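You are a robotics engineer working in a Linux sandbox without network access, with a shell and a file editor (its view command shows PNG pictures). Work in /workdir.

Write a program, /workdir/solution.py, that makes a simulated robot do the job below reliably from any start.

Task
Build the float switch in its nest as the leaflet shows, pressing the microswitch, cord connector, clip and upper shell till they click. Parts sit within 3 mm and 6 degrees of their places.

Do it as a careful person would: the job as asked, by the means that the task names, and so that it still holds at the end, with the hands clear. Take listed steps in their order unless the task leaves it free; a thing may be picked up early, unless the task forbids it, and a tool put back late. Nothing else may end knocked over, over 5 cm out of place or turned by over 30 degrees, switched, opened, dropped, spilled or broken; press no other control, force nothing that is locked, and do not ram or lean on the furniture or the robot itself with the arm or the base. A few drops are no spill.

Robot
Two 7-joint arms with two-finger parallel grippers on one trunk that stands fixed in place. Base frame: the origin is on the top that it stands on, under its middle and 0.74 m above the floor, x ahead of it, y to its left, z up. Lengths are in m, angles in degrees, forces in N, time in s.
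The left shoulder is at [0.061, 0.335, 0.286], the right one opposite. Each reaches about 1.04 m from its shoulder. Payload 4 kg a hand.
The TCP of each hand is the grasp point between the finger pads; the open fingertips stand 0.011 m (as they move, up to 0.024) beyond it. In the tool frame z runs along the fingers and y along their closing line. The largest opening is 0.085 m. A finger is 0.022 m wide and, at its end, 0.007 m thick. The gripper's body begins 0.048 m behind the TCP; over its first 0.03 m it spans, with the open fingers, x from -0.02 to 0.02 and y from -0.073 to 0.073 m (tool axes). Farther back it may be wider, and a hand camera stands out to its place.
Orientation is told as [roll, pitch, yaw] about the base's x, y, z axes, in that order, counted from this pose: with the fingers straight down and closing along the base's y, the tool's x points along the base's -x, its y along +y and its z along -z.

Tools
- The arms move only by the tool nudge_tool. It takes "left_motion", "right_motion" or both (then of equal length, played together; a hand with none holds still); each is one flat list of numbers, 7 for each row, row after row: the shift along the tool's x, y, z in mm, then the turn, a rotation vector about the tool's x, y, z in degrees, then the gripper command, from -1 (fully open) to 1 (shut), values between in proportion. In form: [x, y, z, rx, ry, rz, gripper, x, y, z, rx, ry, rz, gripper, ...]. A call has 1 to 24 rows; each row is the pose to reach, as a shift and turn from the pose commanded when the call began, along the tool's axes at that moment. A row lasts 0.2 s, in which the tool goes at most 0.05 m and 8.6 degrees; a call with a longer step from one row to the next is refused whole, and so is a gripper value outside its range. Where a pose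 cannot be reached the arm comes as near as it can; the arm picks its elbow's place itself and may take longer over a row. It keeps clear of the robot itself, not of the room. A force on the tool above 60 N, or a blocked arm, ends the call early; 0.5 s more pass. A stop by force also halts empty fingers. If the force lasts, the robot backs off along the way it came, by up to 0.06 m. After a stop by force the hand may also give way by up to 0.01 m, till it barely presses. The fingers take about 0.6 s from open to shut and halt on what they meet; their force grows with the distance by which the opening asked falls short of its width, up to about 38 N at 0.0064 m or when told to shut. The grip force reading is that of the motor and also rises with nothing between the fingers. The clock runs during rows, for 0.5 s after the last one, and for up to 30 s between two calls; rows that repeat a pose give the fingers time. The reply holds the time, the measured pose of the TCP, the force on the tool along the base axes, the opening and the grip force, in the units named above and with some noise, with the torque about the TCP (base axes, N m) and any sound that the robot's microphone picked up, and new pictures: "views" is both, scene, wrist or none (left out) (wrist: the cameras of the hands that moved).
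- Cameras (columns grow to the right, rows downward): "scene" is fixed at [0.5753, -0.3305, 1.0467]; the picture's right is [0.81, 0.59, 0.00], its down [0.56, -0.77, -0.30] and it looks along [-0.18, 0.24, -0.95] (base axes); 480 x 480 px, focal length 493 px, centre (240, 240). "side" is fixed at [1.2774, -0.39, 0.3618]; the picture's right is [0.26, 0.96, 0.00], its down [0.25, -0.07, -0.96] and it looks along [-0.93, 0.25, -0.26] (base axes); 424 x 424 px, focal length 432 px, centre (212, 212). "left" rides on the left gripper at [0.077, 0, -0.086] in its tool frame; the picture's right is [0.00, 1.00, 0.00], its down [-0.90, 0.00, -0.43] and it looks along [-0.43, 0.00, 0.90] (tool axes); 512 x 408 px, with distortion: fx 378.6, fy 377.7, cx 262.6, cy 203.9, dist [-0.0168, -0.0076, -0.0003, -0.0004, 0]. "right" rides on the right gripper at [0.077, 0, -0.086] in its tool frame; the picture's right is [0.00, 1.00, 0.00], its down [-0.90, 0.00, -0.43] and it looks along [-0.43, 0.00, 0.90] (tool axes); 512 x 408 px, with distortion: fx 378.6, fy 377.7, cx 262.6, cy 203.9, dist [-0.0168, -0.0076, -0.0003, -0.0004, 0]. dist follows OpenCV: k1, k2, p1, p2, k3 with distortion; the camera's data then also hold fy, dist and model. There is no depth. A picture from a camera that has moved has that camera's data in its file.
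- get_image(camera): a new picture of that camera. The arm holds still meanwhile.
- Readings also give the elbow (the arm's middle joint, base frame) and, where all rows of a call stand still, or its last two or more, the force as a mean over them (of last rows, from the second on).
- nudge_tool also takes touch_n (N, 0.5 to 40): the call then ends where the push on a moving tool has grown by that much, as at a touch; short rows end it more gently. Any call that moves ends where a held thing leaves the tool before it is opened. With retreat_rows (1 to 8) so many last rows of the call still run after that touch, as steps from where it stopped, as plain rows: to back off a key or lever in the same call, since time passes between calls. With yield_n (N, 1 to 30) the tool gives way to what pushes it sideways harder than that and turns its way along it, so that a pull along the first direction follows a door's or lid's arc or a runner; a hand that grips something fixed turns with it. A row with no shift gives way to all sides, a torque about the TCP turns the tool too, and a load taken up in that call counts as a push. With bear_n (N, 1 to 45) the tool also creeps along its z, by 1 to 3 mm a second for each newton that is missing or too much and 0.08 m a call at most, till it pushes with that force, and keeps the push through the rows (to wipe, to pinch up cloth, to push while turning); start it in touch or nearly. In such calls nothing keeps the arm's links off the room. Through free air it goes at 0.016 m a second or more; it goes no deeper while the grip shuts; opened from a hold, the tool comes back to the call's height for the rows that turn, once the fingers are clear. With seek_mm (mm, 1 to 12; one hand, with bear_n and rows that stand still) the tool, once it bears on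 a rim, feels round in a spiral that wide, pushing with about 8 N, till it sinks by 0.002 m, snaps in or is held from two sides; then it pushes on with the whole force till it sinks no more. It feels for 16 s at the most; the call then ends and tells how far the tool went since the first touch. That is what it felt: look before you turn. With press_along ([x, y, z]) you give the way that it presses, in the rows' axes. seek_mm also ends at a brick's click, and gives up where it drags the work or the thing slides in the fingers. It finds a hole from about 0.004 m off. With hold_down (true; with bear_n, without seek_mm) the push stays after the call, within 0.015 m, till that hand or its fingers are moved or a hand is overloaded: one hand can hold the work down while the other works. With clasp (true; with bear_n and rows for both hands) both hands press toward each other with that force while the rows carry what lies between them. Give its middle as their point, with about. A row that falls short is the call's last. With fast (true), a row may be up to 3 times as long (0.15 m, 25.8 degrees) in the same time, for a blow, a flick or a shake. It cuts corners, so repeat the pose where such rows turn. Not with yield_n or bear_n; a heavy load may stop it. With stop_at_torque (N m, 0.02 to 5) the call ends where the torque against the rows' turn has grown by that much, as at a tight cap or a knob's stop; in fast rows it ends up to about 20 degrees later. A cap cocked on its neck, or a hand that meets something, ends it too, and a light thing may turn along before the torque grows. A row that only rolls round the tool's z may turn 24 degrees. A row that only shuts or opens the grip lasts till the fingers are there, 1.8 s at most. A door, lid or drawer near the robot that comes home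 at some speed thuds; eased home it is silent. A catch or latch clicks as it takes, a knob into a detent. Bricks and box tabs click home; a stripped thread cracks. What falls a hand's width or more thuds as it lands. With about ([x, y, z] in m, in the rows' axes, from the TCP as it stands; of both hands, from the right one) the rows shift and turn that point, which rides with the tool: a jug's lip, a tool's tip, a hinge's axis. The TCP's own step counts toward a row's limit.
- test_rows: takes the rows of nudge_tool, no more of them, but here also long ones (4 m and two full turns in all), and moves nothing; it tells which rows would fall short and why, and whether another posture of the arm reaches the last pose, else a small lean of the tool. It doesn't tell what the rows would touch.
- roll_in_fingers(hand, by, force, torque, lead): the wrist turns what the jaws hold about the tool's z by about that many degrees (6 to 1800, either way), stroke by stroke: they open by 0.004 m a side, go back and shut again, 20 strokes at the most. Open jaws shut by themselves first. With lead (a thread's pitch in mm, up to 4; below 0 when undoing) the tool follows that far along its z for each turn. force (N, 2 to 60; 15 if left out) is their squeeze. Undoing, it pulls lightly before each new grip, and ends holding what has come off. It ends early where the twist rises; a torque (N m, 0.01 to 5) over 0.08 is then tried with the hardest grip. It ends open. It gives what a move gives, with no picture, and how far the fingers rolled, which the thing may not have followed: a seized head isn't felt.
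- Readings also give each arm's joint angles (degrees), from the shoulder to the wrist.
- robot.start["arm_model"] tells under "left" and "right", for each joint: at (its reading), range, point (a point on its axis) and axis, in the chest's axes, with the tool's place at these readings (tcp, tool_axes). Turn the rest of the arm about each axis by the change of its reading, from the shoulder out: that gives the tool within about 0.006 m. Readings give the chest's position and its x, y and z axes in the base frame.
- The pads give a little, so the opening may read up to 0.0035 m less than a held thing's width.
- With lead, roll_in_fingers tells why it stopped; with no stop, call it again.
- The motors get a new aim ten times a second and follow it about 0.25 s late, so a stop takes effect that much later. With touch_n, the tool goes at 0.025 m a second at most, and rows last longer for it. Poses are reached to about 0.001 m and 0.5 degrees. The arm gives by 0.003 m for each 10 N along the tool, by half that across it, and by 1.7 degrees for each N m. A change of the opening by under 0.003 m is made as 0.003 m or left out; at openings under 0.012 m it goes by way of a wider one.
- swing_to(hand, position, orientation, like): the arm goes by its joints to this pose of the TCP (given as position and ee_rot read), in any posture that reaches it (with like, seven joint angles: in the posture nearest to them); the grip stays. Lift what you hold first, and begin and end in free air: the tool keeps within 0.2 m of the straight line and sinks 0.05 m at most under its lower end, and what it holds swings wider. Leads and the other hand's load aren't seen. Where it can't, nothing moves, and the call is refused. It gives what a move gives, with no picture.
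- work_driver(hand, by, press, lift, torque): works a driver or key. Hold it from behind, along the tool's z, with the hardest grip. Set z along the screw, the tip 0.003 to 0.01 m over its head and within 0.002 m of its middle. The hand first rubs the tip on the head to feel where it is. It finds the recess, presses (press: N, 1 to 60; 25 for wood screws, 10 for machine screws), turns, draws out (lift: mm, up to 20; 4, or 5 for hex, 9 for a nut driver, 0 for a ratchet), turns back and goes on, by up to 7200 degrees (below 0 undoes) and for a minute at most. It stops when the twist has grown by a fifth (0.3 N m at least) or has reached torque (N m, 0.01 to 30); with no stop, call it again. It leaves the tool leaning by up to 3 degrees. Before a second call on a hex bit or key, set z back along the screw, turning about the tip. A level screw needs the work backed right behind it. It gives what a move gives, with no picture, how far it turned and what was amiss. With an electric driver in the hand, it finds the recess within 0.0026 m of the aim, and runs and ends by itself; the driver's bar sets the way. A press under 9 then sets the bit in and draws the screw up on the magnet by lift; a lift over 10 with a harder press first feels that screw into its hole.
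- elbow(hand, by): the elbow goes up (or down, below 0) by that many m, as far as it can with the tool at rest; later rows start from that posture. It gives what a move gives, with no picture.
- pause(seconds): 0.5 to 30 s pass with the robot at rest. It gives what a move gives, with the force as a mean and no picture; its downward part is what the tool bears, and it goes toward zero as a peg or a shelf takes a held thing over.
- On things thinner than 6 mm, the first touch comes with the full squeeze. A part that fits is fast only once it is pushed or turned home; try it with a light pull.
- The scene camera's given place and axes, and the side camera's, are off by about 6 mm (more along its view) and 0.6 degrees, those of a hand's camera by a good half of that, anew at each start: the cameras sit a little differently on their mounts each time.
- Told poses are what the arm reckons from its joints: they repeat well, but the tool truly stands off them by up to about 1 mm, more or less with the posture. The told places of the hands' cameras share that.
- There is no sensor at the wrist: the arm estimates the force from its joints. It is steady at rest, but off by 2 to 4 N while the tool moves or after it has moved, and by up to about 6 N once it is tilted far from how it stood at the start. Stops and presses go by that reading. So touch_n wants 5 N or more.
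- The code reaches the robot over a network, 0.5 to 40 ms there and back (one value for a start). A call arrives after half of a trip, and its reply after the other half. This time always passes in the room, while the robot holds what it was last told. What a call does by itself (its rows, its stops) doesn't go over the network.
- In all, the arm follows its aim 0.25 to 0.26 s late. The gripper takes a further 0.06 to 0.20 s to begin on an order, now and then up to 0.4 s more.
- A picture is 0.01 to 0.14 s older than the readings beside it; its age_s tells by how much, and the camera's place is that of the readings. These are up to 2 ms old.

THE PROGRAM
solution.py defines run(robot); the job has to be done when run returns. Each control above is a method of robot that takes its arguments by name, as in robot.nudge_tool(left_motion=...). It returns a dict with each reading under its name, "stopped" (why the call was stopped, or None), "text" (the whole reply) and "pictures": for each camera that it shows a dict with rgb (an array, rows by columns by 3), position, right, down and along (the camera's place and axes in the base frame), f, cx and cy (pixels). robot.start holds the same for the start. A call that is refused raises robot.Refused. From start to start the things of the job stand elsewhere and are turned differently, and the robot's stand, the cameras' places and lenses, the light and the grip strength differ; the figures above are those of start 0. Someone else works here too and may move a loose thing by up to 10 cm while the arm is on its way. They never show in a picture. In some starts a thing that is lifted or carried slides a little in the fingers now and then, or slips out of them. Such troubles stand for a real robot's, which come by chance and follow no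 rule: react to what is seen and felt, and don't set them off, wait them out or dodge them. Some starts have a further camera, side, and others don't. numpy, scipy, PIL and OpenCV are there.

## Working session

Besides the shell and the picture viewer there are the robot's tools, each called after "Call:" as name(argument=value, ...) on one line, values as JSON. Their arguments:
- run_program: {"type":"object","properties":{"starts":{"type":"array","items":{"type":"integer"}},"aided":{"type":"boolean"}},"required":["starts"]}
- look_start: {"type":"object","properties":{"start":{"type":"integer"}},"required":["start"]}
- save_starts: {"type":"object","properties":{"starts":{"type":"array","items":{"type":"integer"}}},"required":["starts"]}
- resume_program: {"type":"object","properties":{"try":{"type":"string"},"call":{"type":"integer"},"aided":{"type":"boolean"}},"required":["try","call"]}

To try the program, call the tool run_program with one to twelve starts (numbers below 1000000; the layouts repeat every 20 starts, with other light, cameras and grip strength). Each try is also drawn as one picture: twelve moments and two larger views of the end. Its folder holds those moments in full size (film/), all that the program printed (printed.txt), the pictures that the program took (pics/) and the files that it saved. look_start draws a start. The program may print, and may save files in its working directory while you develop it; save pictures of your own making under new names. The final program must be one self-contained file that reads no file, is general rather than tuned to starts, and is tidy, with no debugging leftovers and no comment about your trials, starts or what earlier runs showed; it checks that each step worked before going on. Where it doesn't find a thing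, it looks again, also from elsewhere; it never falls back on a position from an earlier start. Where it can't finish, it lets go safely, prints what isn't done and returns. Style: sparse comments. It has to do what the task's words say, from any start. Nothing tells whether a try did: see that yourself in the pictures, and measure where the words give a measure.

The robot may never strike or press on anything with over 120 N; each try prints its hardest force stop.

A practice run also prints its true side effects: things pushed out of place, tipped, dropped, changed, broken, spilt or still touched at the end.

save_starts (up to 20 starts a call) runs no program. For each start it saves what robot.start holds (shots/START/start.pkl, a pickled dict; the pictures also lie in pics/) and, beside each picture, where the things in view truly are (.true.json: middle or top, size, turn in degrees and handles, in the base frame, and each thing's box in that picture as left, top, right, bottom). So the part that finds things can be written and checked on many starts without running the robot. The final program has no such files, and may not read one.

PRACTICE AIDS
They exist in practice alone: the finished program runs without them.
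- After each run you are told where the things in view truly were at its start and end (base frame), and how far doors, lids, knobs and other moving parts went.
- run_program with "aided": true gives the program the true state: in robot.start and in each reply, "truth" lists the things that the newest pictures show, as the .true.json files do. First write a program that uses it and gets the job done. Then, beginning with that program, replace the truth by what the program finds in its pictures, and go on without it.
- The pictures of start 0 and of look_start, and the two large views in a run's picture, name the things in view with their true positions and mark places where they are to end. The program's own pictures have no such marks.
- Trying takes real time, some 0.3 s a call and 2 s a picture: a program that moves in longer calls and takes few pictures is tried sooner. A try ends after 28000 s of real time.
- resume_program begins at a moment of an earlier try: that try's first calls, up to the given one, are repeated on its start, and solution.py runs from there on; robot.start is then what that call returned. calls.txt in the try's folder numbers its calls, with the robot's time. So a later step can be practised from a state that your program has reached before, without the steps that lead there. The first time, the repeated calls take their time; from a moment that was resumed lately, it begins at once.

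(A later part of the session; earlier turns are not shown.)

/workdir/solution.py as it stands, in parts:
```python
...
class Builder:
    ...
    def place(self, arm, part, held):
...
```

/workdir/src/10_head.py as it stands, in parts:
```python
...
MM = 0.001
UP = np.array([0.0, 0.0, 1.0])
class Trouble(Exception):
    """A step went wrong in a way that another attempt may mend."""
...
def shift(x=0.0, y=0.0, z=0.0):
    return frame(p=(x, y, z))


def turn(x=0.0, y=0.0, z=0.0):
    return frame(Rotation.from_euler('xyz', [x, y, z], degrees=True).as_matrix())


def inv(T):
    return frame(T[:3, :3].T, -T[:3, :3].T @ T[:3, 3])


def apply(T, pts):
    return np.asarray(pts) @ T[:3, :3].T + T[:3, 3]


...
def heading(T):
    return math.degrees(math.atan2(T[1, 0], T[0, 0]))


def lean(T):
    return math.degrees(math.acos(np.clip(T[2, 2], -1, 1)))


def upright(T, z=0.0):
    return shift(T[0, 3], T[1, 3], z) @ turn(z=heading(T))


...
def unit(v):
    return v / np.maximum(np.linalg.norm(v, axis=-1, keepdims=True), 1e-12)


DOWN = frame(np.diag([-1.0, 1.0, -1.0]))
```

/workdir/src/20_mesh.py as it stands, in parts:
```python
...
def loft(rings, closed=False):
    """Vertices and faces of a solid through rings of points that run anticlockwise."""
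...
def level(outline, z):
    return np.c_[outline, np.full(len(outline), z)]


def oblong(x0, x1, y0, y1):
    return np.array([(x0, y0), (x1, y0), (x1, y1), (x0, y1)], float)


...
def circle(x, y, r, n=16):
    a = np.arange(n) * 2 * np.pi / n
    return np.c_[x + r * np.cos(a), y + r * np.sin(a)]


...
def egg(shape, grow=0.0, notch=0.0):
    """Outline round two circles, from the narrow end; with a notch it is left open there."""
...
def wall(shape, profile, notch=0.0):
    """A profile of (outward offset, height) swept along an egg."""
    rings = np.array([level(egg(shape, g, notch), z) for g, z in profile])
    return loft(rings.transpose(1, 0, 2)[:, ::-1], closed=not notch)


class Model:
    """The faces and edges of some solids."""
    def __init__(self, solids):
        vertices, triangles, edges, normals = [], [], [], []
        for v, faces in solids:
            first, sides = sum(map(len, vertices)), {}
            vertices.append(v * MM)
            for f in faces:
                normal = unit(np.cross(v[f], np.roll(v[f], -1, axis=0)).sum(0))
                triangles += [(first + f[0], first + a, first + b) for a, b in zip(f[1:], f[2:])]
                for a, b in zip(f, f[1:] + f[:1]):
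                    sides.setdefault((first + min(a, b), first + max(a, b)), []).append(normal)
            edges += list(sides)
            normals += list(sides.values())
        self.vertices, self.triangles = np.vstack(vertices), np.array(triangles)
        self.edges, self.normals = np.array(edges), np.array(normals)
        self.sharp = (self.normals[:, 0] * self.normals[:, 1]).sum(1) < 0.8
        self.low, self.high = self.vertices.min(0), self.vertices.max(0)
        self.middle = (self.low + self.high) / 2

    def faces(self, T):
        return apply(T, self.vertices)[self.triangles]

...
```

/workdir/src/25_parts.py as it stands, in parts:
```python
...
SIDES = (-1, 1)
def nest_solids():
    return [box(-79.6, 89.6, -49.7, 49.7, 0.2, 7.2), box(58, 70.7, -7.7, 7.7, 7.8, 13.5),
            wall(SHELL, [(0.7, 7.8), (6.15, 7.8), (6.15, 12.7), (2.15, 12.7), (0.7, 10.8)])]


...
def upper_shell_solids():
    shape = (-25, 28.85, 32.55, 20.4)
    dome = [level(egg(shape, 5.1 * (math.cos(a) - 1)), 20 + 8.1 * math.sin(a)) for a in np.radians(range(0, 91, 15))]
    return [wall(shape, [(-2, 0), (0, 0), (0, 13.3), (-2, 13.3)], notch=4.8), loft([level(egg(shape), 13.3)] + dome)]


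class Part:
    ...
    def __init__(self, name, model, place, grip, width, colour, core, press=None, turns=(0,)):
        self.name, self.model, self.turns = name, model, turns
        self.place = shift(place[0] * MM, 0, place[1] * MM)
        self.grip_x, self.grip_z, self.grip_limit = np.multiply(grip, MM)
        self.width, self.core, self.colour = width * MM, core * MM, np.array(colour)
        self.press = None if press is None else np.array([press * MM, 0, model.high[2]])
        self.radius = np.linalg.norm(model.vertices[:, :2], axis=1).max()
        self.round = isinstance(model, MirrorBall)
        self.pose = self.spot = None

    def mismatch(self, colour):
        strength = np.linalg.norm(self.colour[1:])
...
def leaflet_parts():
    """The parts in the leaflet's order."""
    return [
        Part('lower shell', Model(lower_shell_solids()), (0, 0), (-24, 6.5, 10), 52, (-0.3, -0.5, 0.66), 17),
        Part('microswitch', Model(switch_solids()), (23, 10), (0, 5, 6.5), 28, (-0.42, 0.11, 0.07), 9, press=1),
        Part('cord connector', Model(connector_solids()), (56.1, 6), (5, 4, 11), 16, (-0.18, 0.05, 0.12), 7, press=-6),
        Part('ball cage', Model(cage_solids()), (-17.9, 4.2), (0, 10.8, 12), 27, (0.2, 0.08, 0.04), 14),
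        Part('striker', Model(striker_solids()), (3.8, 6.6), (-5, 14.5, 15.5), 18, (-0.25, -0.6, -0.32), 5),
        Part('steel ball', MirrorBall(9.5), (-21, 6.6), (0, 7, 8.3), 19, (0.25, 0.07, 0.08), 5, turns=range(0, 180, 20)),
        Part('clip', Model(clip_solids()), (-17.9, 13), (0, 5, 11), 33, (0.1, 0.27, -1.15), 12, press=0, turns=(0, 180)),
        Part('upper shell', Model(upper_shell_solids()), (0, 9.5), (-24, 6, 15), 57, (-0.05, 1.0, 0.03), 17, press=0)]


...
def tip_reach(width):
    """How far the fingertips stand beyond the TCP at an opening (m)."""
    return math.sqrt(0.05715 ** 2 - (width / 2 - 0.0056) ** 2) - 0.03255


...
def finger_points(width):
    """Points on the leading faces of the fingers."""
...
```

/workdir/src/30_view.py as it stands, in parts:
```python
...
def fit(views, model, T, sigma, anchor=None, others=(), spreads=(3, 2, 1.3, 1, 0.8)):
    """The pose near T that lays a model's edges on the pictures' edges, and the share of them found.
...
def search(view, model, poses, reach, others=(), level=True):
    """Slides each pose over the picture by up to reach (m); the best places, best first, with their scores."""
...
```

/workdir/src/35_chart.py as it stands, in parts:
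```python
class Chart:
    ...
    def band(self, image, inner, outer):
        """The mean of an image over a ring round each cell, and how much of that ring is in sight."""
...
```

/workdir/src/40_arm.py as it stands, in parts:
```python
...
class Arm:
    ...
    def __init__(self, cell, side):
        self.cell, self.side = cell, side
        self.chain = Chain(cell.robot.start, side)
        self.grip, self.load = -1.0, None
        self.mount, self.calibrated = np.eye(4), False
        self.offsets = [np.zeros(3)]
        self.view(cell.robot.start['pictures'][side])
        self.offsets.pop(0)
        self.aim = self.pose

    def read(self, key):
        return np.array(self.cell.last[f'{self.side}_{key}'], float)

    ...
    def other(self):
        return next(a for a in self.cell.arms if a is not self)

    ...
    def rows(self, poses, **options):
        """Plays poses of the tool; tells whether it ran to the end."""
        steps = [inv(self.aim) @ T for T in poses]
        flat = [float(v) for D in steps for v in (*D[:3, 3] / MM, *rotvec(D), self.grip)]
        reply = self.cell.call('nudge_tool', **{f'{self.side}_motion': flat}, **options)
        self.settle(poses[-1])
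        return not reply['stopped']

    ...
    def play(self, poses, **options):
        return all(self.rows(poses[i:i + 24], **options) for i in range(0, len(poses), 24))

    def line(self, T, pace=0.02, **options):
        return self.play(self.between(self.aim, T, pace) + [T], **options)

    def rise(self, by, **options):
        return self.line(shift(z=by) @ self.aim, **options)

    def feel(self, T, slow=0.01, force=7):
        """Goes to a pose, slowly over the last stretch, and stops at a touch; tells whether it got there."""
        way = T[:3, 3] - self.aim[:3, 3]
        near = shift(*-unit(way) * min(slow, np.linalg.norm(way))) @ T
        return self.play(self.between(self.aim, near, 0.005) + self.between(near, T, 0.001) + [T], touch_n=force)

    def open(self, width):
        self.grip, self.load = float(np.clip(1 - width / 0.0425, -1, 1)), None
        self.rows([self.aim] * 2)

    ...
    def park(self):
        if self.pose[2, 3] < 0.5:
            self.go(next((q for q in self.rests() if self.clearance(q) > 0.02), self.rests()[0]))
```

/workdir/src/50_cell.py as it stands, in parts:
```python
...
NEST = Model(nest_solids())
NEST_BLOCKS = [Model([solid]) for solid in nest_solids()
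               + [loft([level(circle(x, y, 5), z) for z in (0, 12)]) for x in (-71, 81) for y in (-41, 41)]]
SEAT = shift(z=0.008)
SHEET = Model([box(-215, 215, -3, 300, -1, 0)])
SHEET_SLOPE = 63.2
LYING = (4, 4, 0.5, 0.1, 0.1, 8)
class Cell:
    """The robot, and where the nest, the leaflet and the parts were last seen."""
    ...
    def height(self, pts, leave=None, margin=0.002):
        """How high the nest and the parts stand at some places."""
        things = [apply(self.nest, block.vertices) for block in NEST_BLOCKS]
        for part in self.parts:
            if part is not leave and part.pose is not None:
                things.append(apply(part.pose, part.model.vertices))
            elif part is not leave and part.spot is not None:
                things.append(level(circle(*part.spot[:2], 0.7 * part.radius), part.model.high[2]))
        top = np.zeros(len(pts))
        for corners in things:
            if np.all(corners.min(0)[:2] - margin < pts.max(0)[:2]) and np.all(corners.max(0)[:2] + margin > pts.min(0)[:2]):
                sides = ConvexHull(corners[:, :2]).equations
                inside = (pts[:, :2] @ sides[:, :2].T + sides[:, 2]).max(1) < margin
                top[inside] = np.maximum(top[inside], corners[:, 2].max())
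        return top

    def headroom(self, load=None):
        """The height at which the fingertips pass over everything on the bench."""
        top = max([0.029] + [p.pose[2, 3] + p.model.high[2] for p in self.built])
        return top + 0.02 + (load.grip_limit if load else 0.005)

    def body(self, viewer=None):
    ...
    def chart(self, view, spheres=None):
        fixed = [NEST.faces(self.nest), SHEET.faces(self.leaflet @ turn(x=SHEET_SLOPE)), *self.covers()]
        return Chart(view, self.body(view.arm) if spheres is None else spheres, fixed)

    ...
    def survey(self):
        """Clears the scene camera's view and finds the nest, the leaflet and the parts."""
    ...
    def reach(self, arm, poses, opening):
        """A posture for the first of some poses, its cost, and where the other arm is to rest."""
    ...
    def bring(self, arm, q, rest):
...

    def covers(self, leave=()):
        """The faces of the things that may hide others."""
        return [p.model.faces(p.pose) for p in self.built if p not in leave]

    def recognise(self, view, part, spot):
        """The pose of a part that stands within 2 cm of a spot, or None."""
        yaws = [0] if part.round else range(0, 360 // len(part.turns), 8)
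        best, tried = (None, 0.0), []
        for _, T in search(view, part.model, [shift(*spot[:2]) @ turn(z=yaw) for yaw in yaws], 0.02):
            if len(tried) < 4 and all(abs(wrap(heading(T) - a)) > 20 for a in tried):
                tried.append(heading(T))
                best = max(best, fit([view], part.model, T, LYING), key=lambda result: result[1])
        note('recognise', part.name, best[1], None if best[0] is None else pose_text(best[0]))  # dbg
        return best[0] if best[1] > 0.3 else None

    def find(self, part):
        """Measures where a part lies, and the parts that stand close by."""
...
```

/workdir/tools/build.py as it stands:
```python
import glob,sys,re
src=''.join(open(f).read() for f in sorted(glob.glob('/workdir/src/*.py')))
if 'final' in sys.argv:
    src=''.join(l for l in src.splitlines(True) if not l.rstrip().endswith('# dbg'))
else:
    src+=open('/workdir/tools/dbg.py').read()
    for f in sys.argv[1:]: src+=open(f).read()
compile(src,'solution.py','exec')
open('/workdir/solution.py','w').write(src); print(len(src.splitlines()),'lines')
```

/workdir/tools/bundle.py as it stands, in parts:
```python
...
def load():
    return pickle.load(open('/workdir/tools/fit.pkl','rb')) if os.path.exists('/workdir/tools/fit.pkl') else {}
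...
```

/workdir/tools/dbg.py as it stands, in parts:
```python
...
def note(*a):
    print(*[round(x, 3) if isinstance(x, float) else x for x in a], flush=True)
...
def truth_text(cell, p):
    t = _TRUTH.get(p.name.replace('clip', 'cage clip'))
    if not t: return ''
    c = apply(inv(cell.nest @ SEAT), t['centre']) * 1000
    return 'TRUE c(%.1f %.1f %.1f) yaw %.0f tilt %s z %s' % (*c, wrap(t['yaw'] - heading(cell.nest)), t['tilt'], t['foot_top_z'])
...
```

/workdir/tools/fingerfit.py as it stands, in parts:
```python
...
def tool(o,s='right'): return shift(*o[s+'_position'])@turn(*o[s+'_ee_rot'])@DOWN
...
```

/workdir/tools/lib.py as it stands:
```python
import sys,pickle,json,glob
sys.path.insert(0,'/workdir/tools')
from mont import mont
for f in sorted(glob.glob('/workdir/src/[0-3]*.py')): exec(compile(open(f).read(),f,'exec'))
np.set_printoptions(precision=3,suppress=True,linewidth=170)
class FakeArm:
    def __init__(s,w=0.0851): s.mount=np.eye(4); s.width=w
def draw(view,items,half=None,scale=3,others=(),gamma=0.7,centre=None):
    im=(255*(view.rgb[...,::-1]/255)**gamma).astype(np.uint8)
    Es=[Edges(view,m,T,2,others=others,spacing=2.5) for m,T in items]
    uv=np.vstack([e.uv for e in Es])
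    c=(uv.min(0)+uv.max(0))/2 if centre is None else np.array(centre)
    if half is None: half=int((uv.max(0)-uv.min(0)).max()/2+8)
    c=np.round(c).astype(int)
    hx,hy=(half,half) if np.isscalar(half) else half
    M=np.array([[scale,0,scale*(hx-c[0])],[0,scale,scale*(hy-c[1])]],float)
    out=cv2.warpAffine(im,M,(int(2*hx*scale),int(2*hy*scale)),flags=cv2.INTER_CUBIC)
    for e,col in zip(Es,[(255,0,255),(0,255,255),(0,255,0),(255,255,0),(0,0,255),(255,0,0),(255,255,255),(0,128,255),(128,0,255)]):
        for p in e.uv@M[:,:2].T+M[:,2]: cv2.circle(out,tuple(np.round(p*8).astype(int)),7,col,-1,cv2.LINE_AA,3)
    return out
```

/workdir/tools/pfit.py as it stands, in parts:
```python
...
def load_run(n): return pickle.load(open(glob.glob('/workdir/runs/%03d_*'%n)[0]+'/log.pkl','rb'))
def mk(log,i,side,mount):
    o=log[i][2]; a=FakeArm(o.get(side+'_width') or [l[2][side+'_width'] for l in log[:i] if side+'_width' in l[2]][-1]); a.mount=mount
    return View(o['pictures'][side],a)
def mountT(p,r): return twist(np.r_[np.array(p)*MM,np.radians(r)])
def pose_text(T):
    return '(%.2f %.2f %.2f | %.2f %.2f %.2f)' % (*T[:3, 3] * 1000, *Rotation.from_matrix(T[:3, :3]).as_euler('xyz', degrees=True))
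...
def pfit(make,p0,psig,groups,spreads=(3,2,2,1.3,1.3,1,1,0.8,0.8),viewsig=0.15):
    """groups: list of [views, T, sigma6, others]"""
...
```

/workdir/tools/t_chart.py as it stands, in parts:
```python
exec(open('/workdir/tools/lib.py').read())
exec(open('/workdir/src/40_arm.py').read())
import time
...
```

View /workdir/view/a.png

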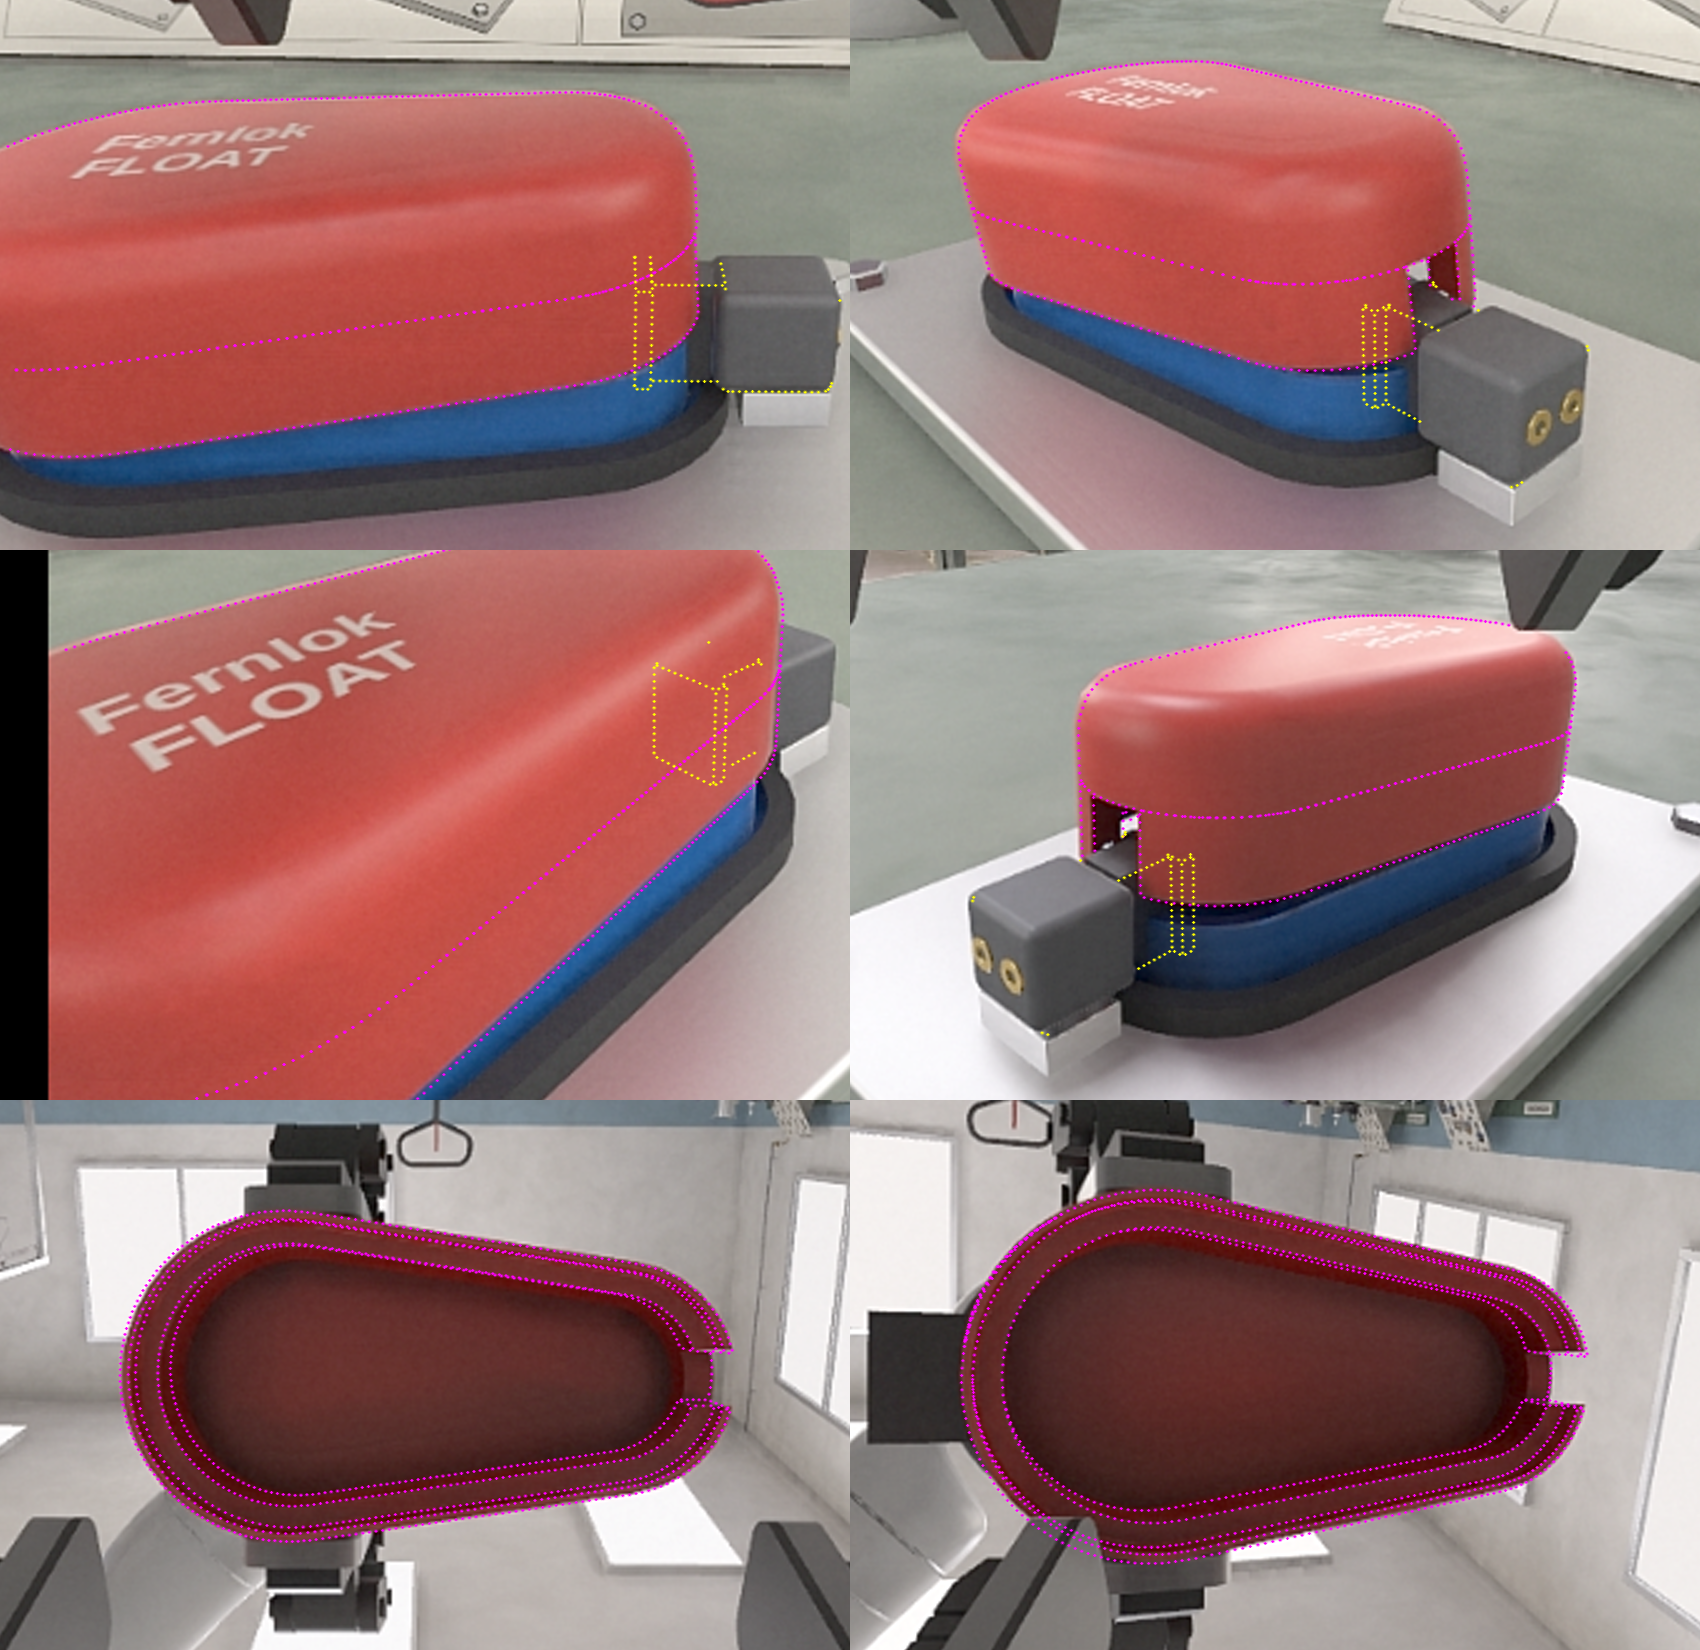

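```bash
cd /workdir && cat > tools/t_low.py <<'E'
exec(open('/workdir/tools/pfit.py').read())
R=mountT([-0.896,-3.305,-3.467],[-0.062,0.244,0.0])
_,log=load_run(9)
parts=leaflet_parts(); parts[6].place=shift(-.0179,0,.016)
NEST=Model(nest_solids()); SEAT=shift(z=.008)
nest0=shift(.4530,-.0997,0)
marks=[15,38,70,103,127,150,172,219,999]
ims=[]
for i,(k,a,o) in enumerate(log):
    if k!='get_image' or a['camera']!='right' or i<15: continue
    v=mk(log,i,'right',R)
    if np.linalg.norm(v.tool[:2,3]-nest0[:2,3])>0.07 : continue
    step=max(j for j,m in enumerate(marks) if m<=i)
    part=parts[step]; holding=abs(v.arm.width-part.width)<0.002 
    built=parts[:step+(not holding)]
    cov=[p.model.faces(nest0@SEAT@p.place) for p in built]
    hand=[]
    if holding:
        hold=shift(part.grip_x,0,part.grip_z)@upright(inv(nest0)@v.tool@DOWN)@shift(*-(inv(nest0)@v.tool)[:3,3]*0)
        hold=shift(part.grip_x,0,part.grip_z)@turn(z=round(heading(v.tool@DOWN)/180)*180)@DOWN@shift(z=-tip_reach(part.width))
        hand=[part.model.faces(v.tool@inv(hold))]
    nest,s=fit([v],NEST,nest0,(1.5,1.5,.7,.05,.05,.5),others=cov+hand)
    txt='%3d %-14s hold %d tool z %.0f yaw %4.0f nest %s %.2f'%(i,part.name,holding,v.tool[2,3]*1e3,heading(v.tool@DOWN),pose_text(inv(nest0)@nest)[:20],s)
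    if built:
        L,s=fit([v],parts[0].model,nest@SEAT,(.7,.7,.1,.05,.05,.7),others=cov[1:]+hand+[NEST.faces(nest)],spreads=(2,1.5,1,.8,.8))
        D=inv(nest@SEAT)@L; txt+=' | low %.2f %.2f yaw %.2f  %.2f'%(*D[:2,3]*1e3,heading(D),s)
        for p in built[1:4]:
            T,s=fit([v],p.model,L@p.place,(.7,.7,.1,.05,.05,1.5),others=[c for c,q in zip(cov,built) if q is not p]+hand,spreads=(2,1.5,1,.8,.8))
            D=inv(L)@T; txt+=' | %s %.2f %.2f %.1f %.2f'%(p.name[:4],*D[:2,3]*1e3,heading(D),s)
    print(txt)
E
python3 tools/t_low.py
```

```text
 28 lower shell    hold 1 tool z 89 yaw   -0 nest (-0.18 0.23 -0.20 |  0.76
 30 lower shell    hold 1 tool z 42 yaw    0 nest (0.07 0.07 -0.28 | 0 0.77
 33 lower shell    hold 1 tool z 34 yaw    0 nest (0.03 -0.04 -0.36 |  0.78
 37 lower shell    hold 0 tool z 64 yaw    0 nest (0.04 0.15 -0.14 | 0 0.84 | low -0.30 0.41 yaw 0.09  0.80
 52 microswitch    hold 1 tool z 88 yaw  180 nest (-0.09 -0.04 -0.49 | 0.81 | low 0.05 0.43 yaw 0.00  0.78
 54 microswitch    hold 1 tool z 57 yaw -180 nest (-0.07 -0.19 -0.00 | 0.82 | low -0.03 0.38 yaw 0.08  0.74
 57 microswitch    hold 1 tool z 48 yaw -180 nest (-0.11 -0.20 -0.27 | 0.79 | low -0.07 0.37 yaw 0.07  0.71
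 61 microswitch    hold 0 tool z 77 yaw  180 nest (-0.03 -0.20 -0.28 | 0.81 | low 0.05 0.45 yaw 0.05  0.76 | micr 22.67 0.18 0.1 0.74
 69 microswitch    hold 0 tool z 71 yaw -180 nest (0.18 -0.17 -0.21 |  0.83 | low 0.06 0.35 yaw 0.10  0.77 | micr 23.16 -0.02 0.1 0.80
 84 cord connector hold 1 tool z 89 yaw   -0 nest (0.14 -0.18 -0.37 |  0.95 | low 0.11 0.33 yaw 0.05  0.82 | micr 22.90 -0.07 0.5 0.71
 86 cord connector hold 1 tool z 61 yaw   -0 nest (0.11 0.07 -0.46 | 0 0.98 | low 0.14 0.35 yaw 0.04  0.79 | micr 22.90 -0.09 0.4 0.75
 89 cord connector hold 1 tool z 44 yaw   -0 nest (0.49 -0.11 -0.46 |  0.97 | low -0.01 0.36 yaw 0.04  0.80 | micr 22.95 -0.07 0.3 0.73
 93 cord connector hold 0 tool z 74 yaw   -0 nest (0.22 -0.20 -0.35 |  0.97 | low 0.14 0.36 yaw 0.07  0.82 | micr 22.97 -0.07 0.2 0.75 | cord 56.72 -0.03 -0.2 0.71
102 cord connector hold 0 tool z 68 yaw   -0 nest (0.34 -0.26 -0.33 |  0.97 | low -0.53 -0.23 yaw 0.14  0.82 | micr 23.03 -0.08 0.4 0.76 | cord 56.26 -0.12 -0.7 0.78
117 ball cage      hold 1 tool z 92 yaw    0 nest (0.23 -0.16 -0.16 |  0.81 | low -0.61 -0.26 yaw 0.08  0.82 | micr 23.00 0.00 -0.0 0.00 | cord 56.38 -0.06 -0.3 0.71
119 ball cage      hold 1 tool z 69 yaw    0 nest (-0.00 0.00 -0.42 |  0.84 | low -0.57 -0.23 yaw 0.15  0.80 | micr 23.24 0.02 0.4 0.85 | cord 56.32 -0.11 -0.6 0.83
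122 ball cage      hold 1 tool z 46 yaw    0 nest (0.01 -0.10 -0.53 |  0.80 | low -0.46 -0.22 yaw 0.12  0.69 | micr 23.01 0.05 0.0 0.74 | cord 56.09 -0.07 -0.2 0.23
126 ball cage      hold 0 tool z 77 yaw    0 nest (-0.04 0.29 -0.12 |  0.84 | low -0.42 -0.14 yaw 0.10  0.81 | micr 23.09 -0.10 0.2 0.79 | cord 56.37 -0.12 -0.7 0.83 | ball -17.49 0.46 0.0 0.77
140 striker        hold 1 tool z 92 yaw    0 nest (-0.03 -0.05 -0.25 | 0.91 | low -0.41 -0.13 yaw 0.06  0.83 | micr 23.18 0.05 0.5 0.60 | cord 56.45 -0.18 -0.3 0.80 | ball -17.49 0.49 -0.0 0.78
142 striker        hold 1 tool z 74 yaw    0 nest (0.10 0.08 -0.33 | 0 0.91 | low -0.40 -0.21 yaw -0.06  0.82 | micr 23.24 -0.08 0.1 0.83 | cord 56.32 0.01 -0.6 0.83 | ball -17.49 0.50 0.1 0.75
145 striker        hold 1 tool z 54 yaw    0 nest (0.34 -0.02 -0.49 |  0.89 | low -0.46 -0.15 yaw 0.00  0.80 | micr 23.22 -0.10 -0.0 0.84 | cord 56.32 -0.10 -0.8 0.74 | ball -17.50 0.50 0.2 0.75
149 striker        hold 0 tool z 83 yaw    0 nest (0.16 0.07 -0.43 | 0 0.91 | low -0.39 -0.10 yaw 0.14  0.84 | micr 23.14 -0.10 0.1 0.83 | cord 56.23 -0.24 -0.6 0.82 | ball -17.52 0.52 0.0 0.80
163 steel ball     hold 1 tool z 95 yaw   -0 nest (0.17 0.01 -0.27 | 0 0.84 | low -0.43 -0.11 yaw 0.08  0.85 | micr 23.24 -0.26 -0.0 0.91 | cord 56.33 -0.14 -0.5 0.78 | ball -17.56 0.51 0.2 0.76
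165 steel ball     hold 1 tool z 69 yaw   -0 nest (-0.09 0.17 -0.29 |  0.83 | low -0.38 -0.13 yaw 0.14  0.80 | micr 23.28 -0.18 -0.1 0.88 | cord 56.31 -0.21 -0.5 0.73 | ball -17.53 0.52 0.1 0.75
168 steel ball     hold 1 tool z 53 yaw   -0 nest (-0.11 0.02 -0.27 |  0.81 | low -0.36 -0.11 yaw 0.10  0.75 | micr 23.25 -0.19 0.0 0.85 | cord 56.15 -0.10 -0.4 0.83 | ball -17.50 0.48 0.1 0.71
171 steel ball     hold 0 tool z 88 yaw   -0 nest (-0.01 0.09 -0.26 |  0.82 | low -0.33 -0.09 yaw 0.17  0.82 | micr 23.17 -0.14 0.2 0.79 | cord 56.17 -0.20 -0.4 0.82 | ball -17.55 0.47 -0.0 0.79
200 clip           hold 1 tool z 94 yaw  180 nest (-0.33 0.01 -0.34 |  0.94 | low 0.01 -0.08 yaw 0.09  0.76 | micr 22.87 -0.08 0.3 0.77 | cord 56.16 -0.18 -0.8 0.75 | ball -17.51 0.46 0.1 0.77
202 clip           hold 1 tool z 66 yaw  180 nest (-0.40 -0.17 -0.37 | 0.96 | low -0.04 -0.12 yaw 0.10  0.77 | micr 22.86 -0.00 0.1 0.74 | cord 56.26 -0.16 -0.8 0.64 | ball -17.49 0.39 0.4 0.60
205 clip           hold 1 tool z 53 yaw  180 nest (-0.37 -0.15 -0.26 | 0.93 | low 0.00 -0.08 yaw 0.07  0.74 | micr 22.88 -0.02 0.1 0.75 | cord 56.30 -0.16 -0.8 0.69 | ball -17.87 0.22 0.5 0.51
209 clip           hold 0 tool z 83 yaw  180 nest (-0.25 -0.03 -0.59 | 0.93 | low -0.07 -0.02 yaw 0.02  0.72 | micr 22.94 -0.03 0.2 0.70 | cord 56.25 -0.15 -0.8 0.68 | ball -17.74 0.19 0.3 0.37
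218 clip           hold 0 tool z 78 yaw -179 nest (-0.39 -0.16 -0.24 | 0.93 | low -0.04 0.03 yaw 0.01  0.75 | micr 22.85 -0.03 0.1 0.74 | cord 56.30 -0.15 -0.9 0.72 | ball -17.84 -0.10 -0.1 0.42
233 upper shell    hold 1 tool z 101 yaw  180 nest (-0.21 -0.00 -0.37 | 0.97 | low -0.00 0.00 yaw 0.00  0.00 | micr 23.00 0.00 0.0 0.00 | cord 55.78 -0.12 -0.2 0.81 | ball -17.90 0.00 0.0 0.00
235 upper shell    hold 1 tool z 69 yaw  180 nest (-0.21 -0.18 -0.29 | 0.95 | low 0.00 0.00 yaw -0.00  0.00 | micr 23.00 0.00 -0.0 0.00 | cord 55.76 -0.11 -0.1 0.82 | ball -17.90 0.00 -0.0 0.00
238 upper shell    hold 1 tool z 46 yaw  180 nest (-0.37 -0.11 -0.45 | 0.94 | low 0.00 0.00 yaw 0.00  0.00 | micr 23.00 -0.00 0.0 0.00 | cord 56.21 0.08 -0.2 0.72 | ball -17.90 0.00 0.0 0.00
242 upper shell    hold 0 tool z 76 yaw  180 nest (0.03 -0.04 -0.26 |  0.94 | low 0.00 -0.00 yaw 0.00  0.00 | micr 23.00 0.00 0.0 0.00 | cord 56.23 0.20 -0.1 0.69 | ball -17.90 0.00 0.0 0.00
254 upper shell    hold 0 tool z 80 yaw  180 nest (-0.39 0.14 -0.35 |  0.92 | low -0.00 0.00 yaw -0.00  0.00 | micr 23.00 0.00 -0.0 0.00 | cord 56.02 -0.56 -0.0 0.54 | ball -17.90 0.00 -0.0 0.00
```

```bash
cd /workdir && cp -r src src_009 && python3 - <<'E'
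import re
def sub(f,a,b):
    s=open(f).read(); assert s.count(a)==1,(f,a,s.count(a)); open(f,'w').write(s.replace(a,b))
sub('src/25_parts.py','''    shape = (-25, 28.85, 32.55, 20.4)
    dome = [level(egg(shape, 5.1 * (math.cos(a) - 1)), 20 + 8.1 * math.sin(a)) for a in np.radians(range(0, 91, 15))]
    return [wall(shape, [(-2, 0), (0, 0), (0, 13.3), (-2, 13.3)], notch=4.8), loft([level(egg(shape), 13.3)] + dome)]''',
'''    shape = (-24.9, 28.95, 32.8, 20.4)
    dome = [level(egg(shape, 7.8 * (math.cos(a) - 1)), 20 + 8.7 * math.sin(a)) for a in np.radians(range(0, 91, 15))]
    rim = [(-5.4, 4.2), (-1.4, 4.2), (-1.4, 0), (0, 0), (0, 13), (-5.4, 13)]
    return [wall(shape, rim, notch=4.9), loft([level(egg(shape), 13)] + dome)]''')
sub('src/25_parts.py','(56.1, 6)','(56.3, 6)')
sub('src/25_parts.py','(-17.9, 4.2)','(-17.8, 4.2)')
sub('src/25_parts.py','(-17.9, 13)','(-17.8, 16)')
sub('src/25_parts.py','        self.pose = self.spot = None\n','        self.pose = self.spot = None\n        self.loose = press is not None\n')
sub('src/20_mesh.py','        self.vertices, self.triangles = np.vstack','        self.blocks, self.vertices, self.triangles = vertices, np.vstack')
sub('src/50_cell.py','''NEST_BLOCKS = [Model([solid]) for solid in nest_solids()
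               + [loft([level(circle(x, y, 5), z) for z in (0, 12)]) for x in (-71, 81) for y in (-41, 41)]]
''','''BOLTS = [level(circle(x, y, 5), 12) * MM for x in (-71, 81) for y in (-41, 41)]
''')
sub('src/50_cell.py','''[apply(self.nest, block.vertices) for block in NEST_BLOCKS]''','''[apply(self.nest, block) for block in NEST.blocks + BOLTS]''')
sub('src/50_cell.py','''things.append(apply(part.pose, part.model.vertices))''','''things += [apply(part.pose, block) for block in part.model.blocks]''')
E
cat > src/60_build.py <<'E'
# ---------------------------------------------------------------- handling

Grasp = collections.namedtuple('Grasp', 'cost arm posture rest hold opening direct')
TILTS = sorted(itertools.product(range(-32, 33, 8), range(-18, 19, 6)), key=lambda t: abs(t[0]) + 2.5 * abs(t[1]))
SEATED = 0.003


class Builder:
    """Takes up the parts and fits them, one after the other."""

    def __init__(self, robot):
        self.cell = Cell(robot)

    def grasps(self, part, pose, tilt, direct):
        """Ways to take a part at a pose; direct ones serve to fit it, too."""
        cell = self.cell
        for spin, flip in itertools.product(part.turns if part.round else [0], (0, 180)):
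            for spare, along in ((0.016, 0), (0.008, 0), (0.008, -0.004), (0.008, 0.004)):
                hold = (turn(z=spin) @ shift(part.grip_x + along, 0, part.grip_z if direct else 0.004)
                        @ turn(x=tilt[1], y=tilt[0]) @ turn(z=flip) @ DOWN @ shift(z=-tip_reach(part.width)))
                tips = apply(pose @ hold, np.vstack([finger_points(part.width + s) for s in (0, spare)]))
                hold = shift(z=max(0, (cell.height(tips, part) + 0.001 - tips[:, 2]).max())) @ hold
                corners = apply(hold, [(x, s * part.width / 2, tip_reach(part.width)) for s in SIDES for x in (-0.006, 0.006)])
                if corners[:, 2].reshape(2, 2).min(1).max() <= part.grip_limit:
                    break
            else:
                continue
            for arm in cell.arms:
                q, cost, rest = cell.reach(arm, self.column(pose @ hold), part.width + spare)
                if q is None:
                    continue
                cost += np.abs(q - arm.joints).max() / 200 + 0.5 * (spare < 0.016) + 0.5 * (along != 0)
                if direct:
                    ends = self.deliveries(arm, part, inv(hold) @ turn(z=spin), q)
                    cost += min([end[0] for end in ends], default=math.inf)
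                if cost < math.inf:
                    yield Grasp(cost, arm, q, rest, hold, part.width + spare, direct)

    def deliveries(self, arm, part, held, start):
        """Ways to bring a held part over its place: cost, posture, the other arm's rest and the part's pose in the tool."""
        for held in (held, held @ turn(z=180))[:len(part.turns)]:
            q, cost, rest = self.cell.reach(arm, self.column(self.cell.home(part) @ inv(held)), part.width + 0.01)
            if q is not None:
                yield cost + np.abs(q - start).max() / 200, q, rest, held

    def column(self, T):
        """A pose of the tool with the one above it from which it is approached."""
        return [shift(z=max(self.cell.headroom() + 0.035 - T[2, 3], 0.03)) @ T, T]

    def best_grasp(self, part):
        flat = lean(part.pose) < 1.5
        for tilt, direct in [((0, 0), True)] * flat + [(tilt, False) for tilt in TILTS]:
            options = list(self.grasps(part, part.pose, tilt, direct))
            if options:
                note('grasp', tilt, direct, [(o.arm.side, round(float(o.cost), 2)) for o in options][:6])  # dbg
                return min(options, key=lambda grasp: grasp.cost)
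        raise Trouble(f'no hand can get at the {part.name}')

    def pick(self, part):
        """Finds a part and lifts it; gives the grasp."""
        cell = self.cell
        cell.find(part)
        grasp = self.best_grasp(part)
        arm, hold = grasp.arm, grasp.hold
        cell.bring(arm, grasp.posture, grasp.rest)
        arm.open(grasp.opening)
        cell.track(arm.look(), part, 0.006)
        tips = apply(hold, finger_points(grasp.opening))
        arm.line(shift(z=part.model.high[2] + 0.006 - tips[:, 2].min()) @ part.pose @ hold)
        cell.track(arm.look(), part, 0.003)
        if not arm.feel(part.pose @ hold, slow=0.004):
            raise Trouble(f'a finger met something beside the {part.name}')
        arm.open(0)
        if abs(arm.width - part.width) > 0.0035:
            arm.open(grasp.opening)
            raise Trouble(f'the fingers did not close on the {part.name}')
        view = arm.look()
        held = inv(view.tool) @ part.pose
        if part.round:
            held = held @ turn(z=heading(hold @ DOWN))
        held = turn(x=-math.degrees(math.asin(held[1, 2]))) @ held
        held[1, 3] = 0
        T, share = fit([view], part.model, view.tool @ held, (1, 0.5, 0.2, 0.5, 0.5, 0.1 if part.round else 3))
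        arm.load, arm.held, part.pose, part.spot = part, inv(view.tool) @ T, None, None
        note('gripped', pose_text(T), share, 'width', arm.width, 'in hand', pose_text(hold @ arm.held))  # dbg
        arm.rise(cell.headroom(part) - arm.pose[2, 3] + tip_reach(part.width))
        self.in_hand(arm.look())
        return grasp

    def in_hand(self, view):
        """Measures the held part again; tells whether it has slid."""
        arm = view.arm
        model, was = arm.load.model, view.tool @ arm.held
        pads = view.tool @ shift(z=tip_reach(arm.width) - 0.004)
        _, kept = fit([view], model, was, (0.1,) * 6, spreads=(1, 1))
        guesses = [pads @ turn(y=a) @ inv(pads) @ was for a in ([0] if arm.load.round else range(-24, 25, 4))]
        guess = search(view, model, guesses, 0.008, level=False)[0][1]
        T, share = max((fit([view], model, T, (2, 0.3, 2, 0.3, 0.1 if arm.load.round else 5, 0.7), pads) for T in (was, guess)),
                       key=lambda result: result[1])
        note('in hand', pose_text(inv(was) @ T), 'kept', kept, 'free', share, arm.width)  # dbg
        if share > kept + 0.15:
            note('SLID', truth_text(self.cell, arm.load))  # dbg
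            arm.held = inv(view.tool) @ T
        return share > kept + 0.15

    def free_places(self, part):
        """Spots of clear bench round the nest."""
        cell, chart = self.cell, self.cell.overview
        odd, seen = chart.band(chart.odd, 0, part.radius + 0.02)
        for pts in chart.pts[::12, ::12][((odd[..., 0] < 0.01) & (seen > 0.98))[::12, ::12]]:
            around = level(np.vstack([circle(*pts[:2], r) for r in (0.01, part.radius, part.radius + 0.025)]), 0)
            if np.linalg.norm(pts - cell.nest[:3, 3]) < 0.3 and not cell.height(around, part).any():
                yield pts * [1, 1, 0]

    def set_down(self, arm):
        """Stands the held part on the bench where it can be taken well."""
        cell, part, here = self.cell, arm.load, arm.pose[:3, 3]
        spots = sorted(self.free_places(part),
                       key=lambda p: np.linalg.norm(p - here) + np.linalg.norm(p - cell.nest[:3, 3]) / 2)
        for limit, spot, yaw in itertools.product((1.5, 4, math.inf), spots[:120], (0, 180, 90, 270)):
            pose = shift(*spot) @ turn(z=heading(cell.nest) + yaw)
            q, cost, rest = cell.reach(arm, self.column(pose @ inv(arm.held)), part.width + 0.01)
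            if cost < limit and any(g.cost + cost < limit + 1 for g in self.grasps(part, pose, (0, 0), True)):
                break
        else:
            raise Trouble(f'no room for the {part.name}')
        note('set down at', pose_text(pose))  # dbg
        cell.bring(arm, q, rest)
        self.in_hand(arm.look())
        arm.feel(shift(z=-0.003) @ pose @ inv(arm.held), slow=0.009)
        arm.open(part.width + 0.012)
        part.pose, part.spot = pose, spot

    def proud(self, part, pose):
        """How far the highest corner of a part's foot stands above its place."""
        (x0, y0, _), (x1, y1, _) = part.model.low, part.model.high
        return apply(pose, level(oblong(x0, x1, y0, y1) * 0.9, 0))[:, 2].max() - self.cell.home(part)[2, 3]

    def insert(self, arm):
        """Lowers the held part into its place and lets go of it there."""
        cell, part = self.cell, arm.load
        options = list(self.deliveries(arm, part, arm.held, arm.joints))
        if not options:
            raise Trouble(f'the {part.name} is held the wrong way for the nest')
        _, q, rest, arm.held = min(options, key=lambda option: option[0])
        cell.bring(arm, q, rest)
        above = cell.top() + 0.003 - cell.home(part)[2, 3]
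        depth = 0.0075 if part.round else -0.003
        for dx, dy in ((0, 0), (0.7, 0), (-0.7, 0), (0, 0.7), (0, -0.7)):
            for look in range(4):
                view = arm.look()
                slid = self.in_hand(view)
                cell.update(view)
                goal = cell.home(part) @ shift(dx * MM, dy * MM)
                note('hover error', pose_text(inv(goal) @ view.tool @ arm.held))  # dbg
                arm.line(shift(z=above) @ goal @ inv(arm.held))
                if look and not slid:
                    break
            arm.feel(shift(z=depth) @ goal @ inv(arm.held), slow=min(above - depth, 0.018))
            self.in_hand(arm.look())
            proud = self.proud(part, arm.pose @ arm.held)
            note('down', pose_text(inv(goal) @ arm.pose @ arm.held), arm.read('contact_force'), 'proud', proud / MM)  # dbg
            if proud < SEATED + max(depth, 0):
                break
            arm.rise(above - proud + 0.003)
        else:
            raise Trouble(f'the {part.name} does not go in')
        arm.open(part.width + 0.007)
        part.pose = cell.home(part)
        cell.built.append(part)
        arm.rise(0.035)
        self.inspect(arm, part)

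    def inspect(self, arm, part):
        """Checks that a part sits in its place."""
        cell = self.cell
        view = arm.look()
        cell.update(view)
        T, share = fit([view], part.model, part.pose, (1.5, 1.5, 1.5, 2, 2, 2), others=cell.covers(part))
        note('built', part.name, pose_text(inv(cell.home(part)) @ T), share, truth_text(cell, part))  # dbg

    def press(self, arm, part):
        """Pushes a part down with the shut fingertips, harder and harder, till it clicks."""
        cell, clicks = self.cell, self.cell.clicks
        arm.open(0)
        tool = upright(arm.pose @ DOWN) @ DOWN
        tool[:3, 3] = apply(part.pose, part.press) + tip_reach(0) * UP
        arm.line(shift(z=0.008) @ tool)
        arm.feel(shift(z=-0.004) @ tool, slow=0.012)
        note('press touch', pose_text(inv(tool) @ arm.pose))  # dbg
        way = unit(-UP - 0.15 * unit(np.r_[tool[:2, 3] - arm.chain.foot, 0]))
        for force in (15, 25, 35, 45, 45):
            if cell.clicks == clicks:
                arm.rows([arm.aim] * 6, bear_n=force, press_along=(way @ arm.aim[:3, :3]).tolist())
                note('bear', force, arm.read('contact_force'), pose_text(inv(tool) @ arm.pose))  # dbg
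        part.loose = cell.clicks == clicks
        arm.line(shift(z=0.03) @ tool)
        arm.open(0.06)
        self.inspect(arm, part)
        if part.loose:
            raise Trouble(f'the {part.name} did not click')

    def fit_part(self, part):
        cell = self.cell
        while part not in cell.built:
            grasp = self.pick(part)
            if grasp.direct:
                clicks = cell.clicks
                self.insert(grasp.arm)
                part.loose &= cell.clicks == clicks
            else:
                self.set_down(grasp.arm)
        if part.loose:
            self.press(min(cell.arms, key=lambda arm: arm.pose[2, 3]), part)

    def run(self):
        cell = self.cell
        cell.survey()
        for part in cell.parts:
            note('=====', part.name, cell.last['time'], len(cell.robot.log))  # dbg
            for attempt in range(4):
                try:
                    for arm in cell.arms:
                        if arm.load:
                            self.set_down(arm)
                    self.fit_part(part)
                    break
                except Trouble as trouble:
                    note('TROUBLE', trouble, cell.last['time'], len(cell.robot.log))  # dbg
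            else:
                return
        for arm in cell.arms:
            arm.park()
        note('ALL DONE')  # dbg


def run(robot):
    Builder(robot).run()
E
python3 - <<'E'
def sub(f,a,b):
    s=open(f).read(); assert s.count(a)==1,(f,a,s.count(a)); open(f,'w').write(s.replace(a,b))
f='/workdir/src/50_cell.py'
sub(f,'''    def headroom(self, load=None):
        """The height at which the fingertips pass over everything on the bench."""
        top = max([0.029] + [p.pose[2, 3] + p.model.high[2] for p in self.built])
        return top + 0.02 + (load.grip_limit if load else 0.005)
''','''    def top(self):
        return max([0.0135] + [p.pose[2, 3] + p.model.high[2] for p in self.built])

    def headroom(self, load=None):
        """The height at which the fingertips pass over everything on the bench."""
        return max(self.top(), 0.029) + 0.02 + (load.grip_limit if load else 0.005)
''')
sub(f,'''[NEST.faces(self.nest), SHEET.faces(self.leaflet @ turn(x=SHEET_SLOPE)), *self.covers()]''','''[SHEET.faces(self.leaflet @ turn(x=SHEET_SLOPE)), *self.covers()]''')
sub(f,'''    def covers(self, leave=()):
        """The faces of the things that may hide others."""
        return [p.model.faces(p.pose) for p in self.built if p not in leave]
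''','''    def covers(self, leave=None):
        """The faces of the nest and of what is built in it."""
        return [NEST.faces(self.nest)] + [p.model.faces(p.pose) for p in self.built if p is not leave]

    def base(self, part):
        """The built part that another sits in."""
        shell, cage = self.parts[0], self.parts[3]
        return None if part is shell else cage if part.name in ('striker', 'steel ball', 'clip') else shell

    def home(self, part):
        base, home = self.base(part), self.nest @ SEAT @ part.place
        return upright(base.pose @ inv(base.place) @ part.place if base else home, home[2, 3])

    def update(self, view):
        """Measures the nest again, and the shell and the cage, which have some play."""
        arm = view.arm
        hand = [arm.load.model.faces(view.tool @ arm.held)] if arm.load else []
        nest, share = fit([view], NEST, self.nest, (1.5, 1.5, 0.7, 0.05, 0.05, 0.5), others=self.covers()[1:] + hand)
        text = 'nest moved %s %.2f' % (pose_text(inv(self.nest) @ nest), share)  # dbg
        moved = upright(nest, nest[2, 3]) @ inv(self.nest)
        self.nest = moved @ self.nest
        for part in self.built:
            part.pose = moved @ part.pose
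        for k, part in enumerate(self.built):
            if k in (0, 3):
                T, share = fit([view], part.model, part.pose, (0.7, 0.7, 0.1, 0.05, 0.05, 0.7),
                               others=self.covers(part) + hand, spreads=(2, 1.5, 1, 0.8))
                text += ' / %s %s %.2f' % (part.name, pose_text(inv(self.home(part)) @ T), share)  # dbg
                if share > 0.55:
                    moved = upright(T, part.pose[2, 3]) @ inv(part.pose)
                    for later in self.built[k:]:
                        later.pose = moved @ later.pose
        note(text)  # dbg

    def track(self, view, part, reach):
        """Measures a part again that should be where it was."""
        _, T = search(view, part.model, [part.pose], reach)[0]
        T, share = fit([view], part.model, T, LYING)
        note('track', pose_text(T), share)  # dbg
        if share < 0.25:
            raise Trouble(f'the {part.name} is no longer there')
        part.pose = shift(*T[:3, 3]) if part.round else T
''')
sub(f,'''        return best[0] if best[1] > 0.3 else None''','''        return None if best[1] < 0.3 else shift(*best[0][:3, 3]) if part.round else best[0]''')
sub('/workdir/src/40_arm.py','self.grip, self.load = -1.0, None','self.grip, self.load, self.held = -1.0, None, None')
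E
python3 tools/build.py
```

```text
1437 lines
```

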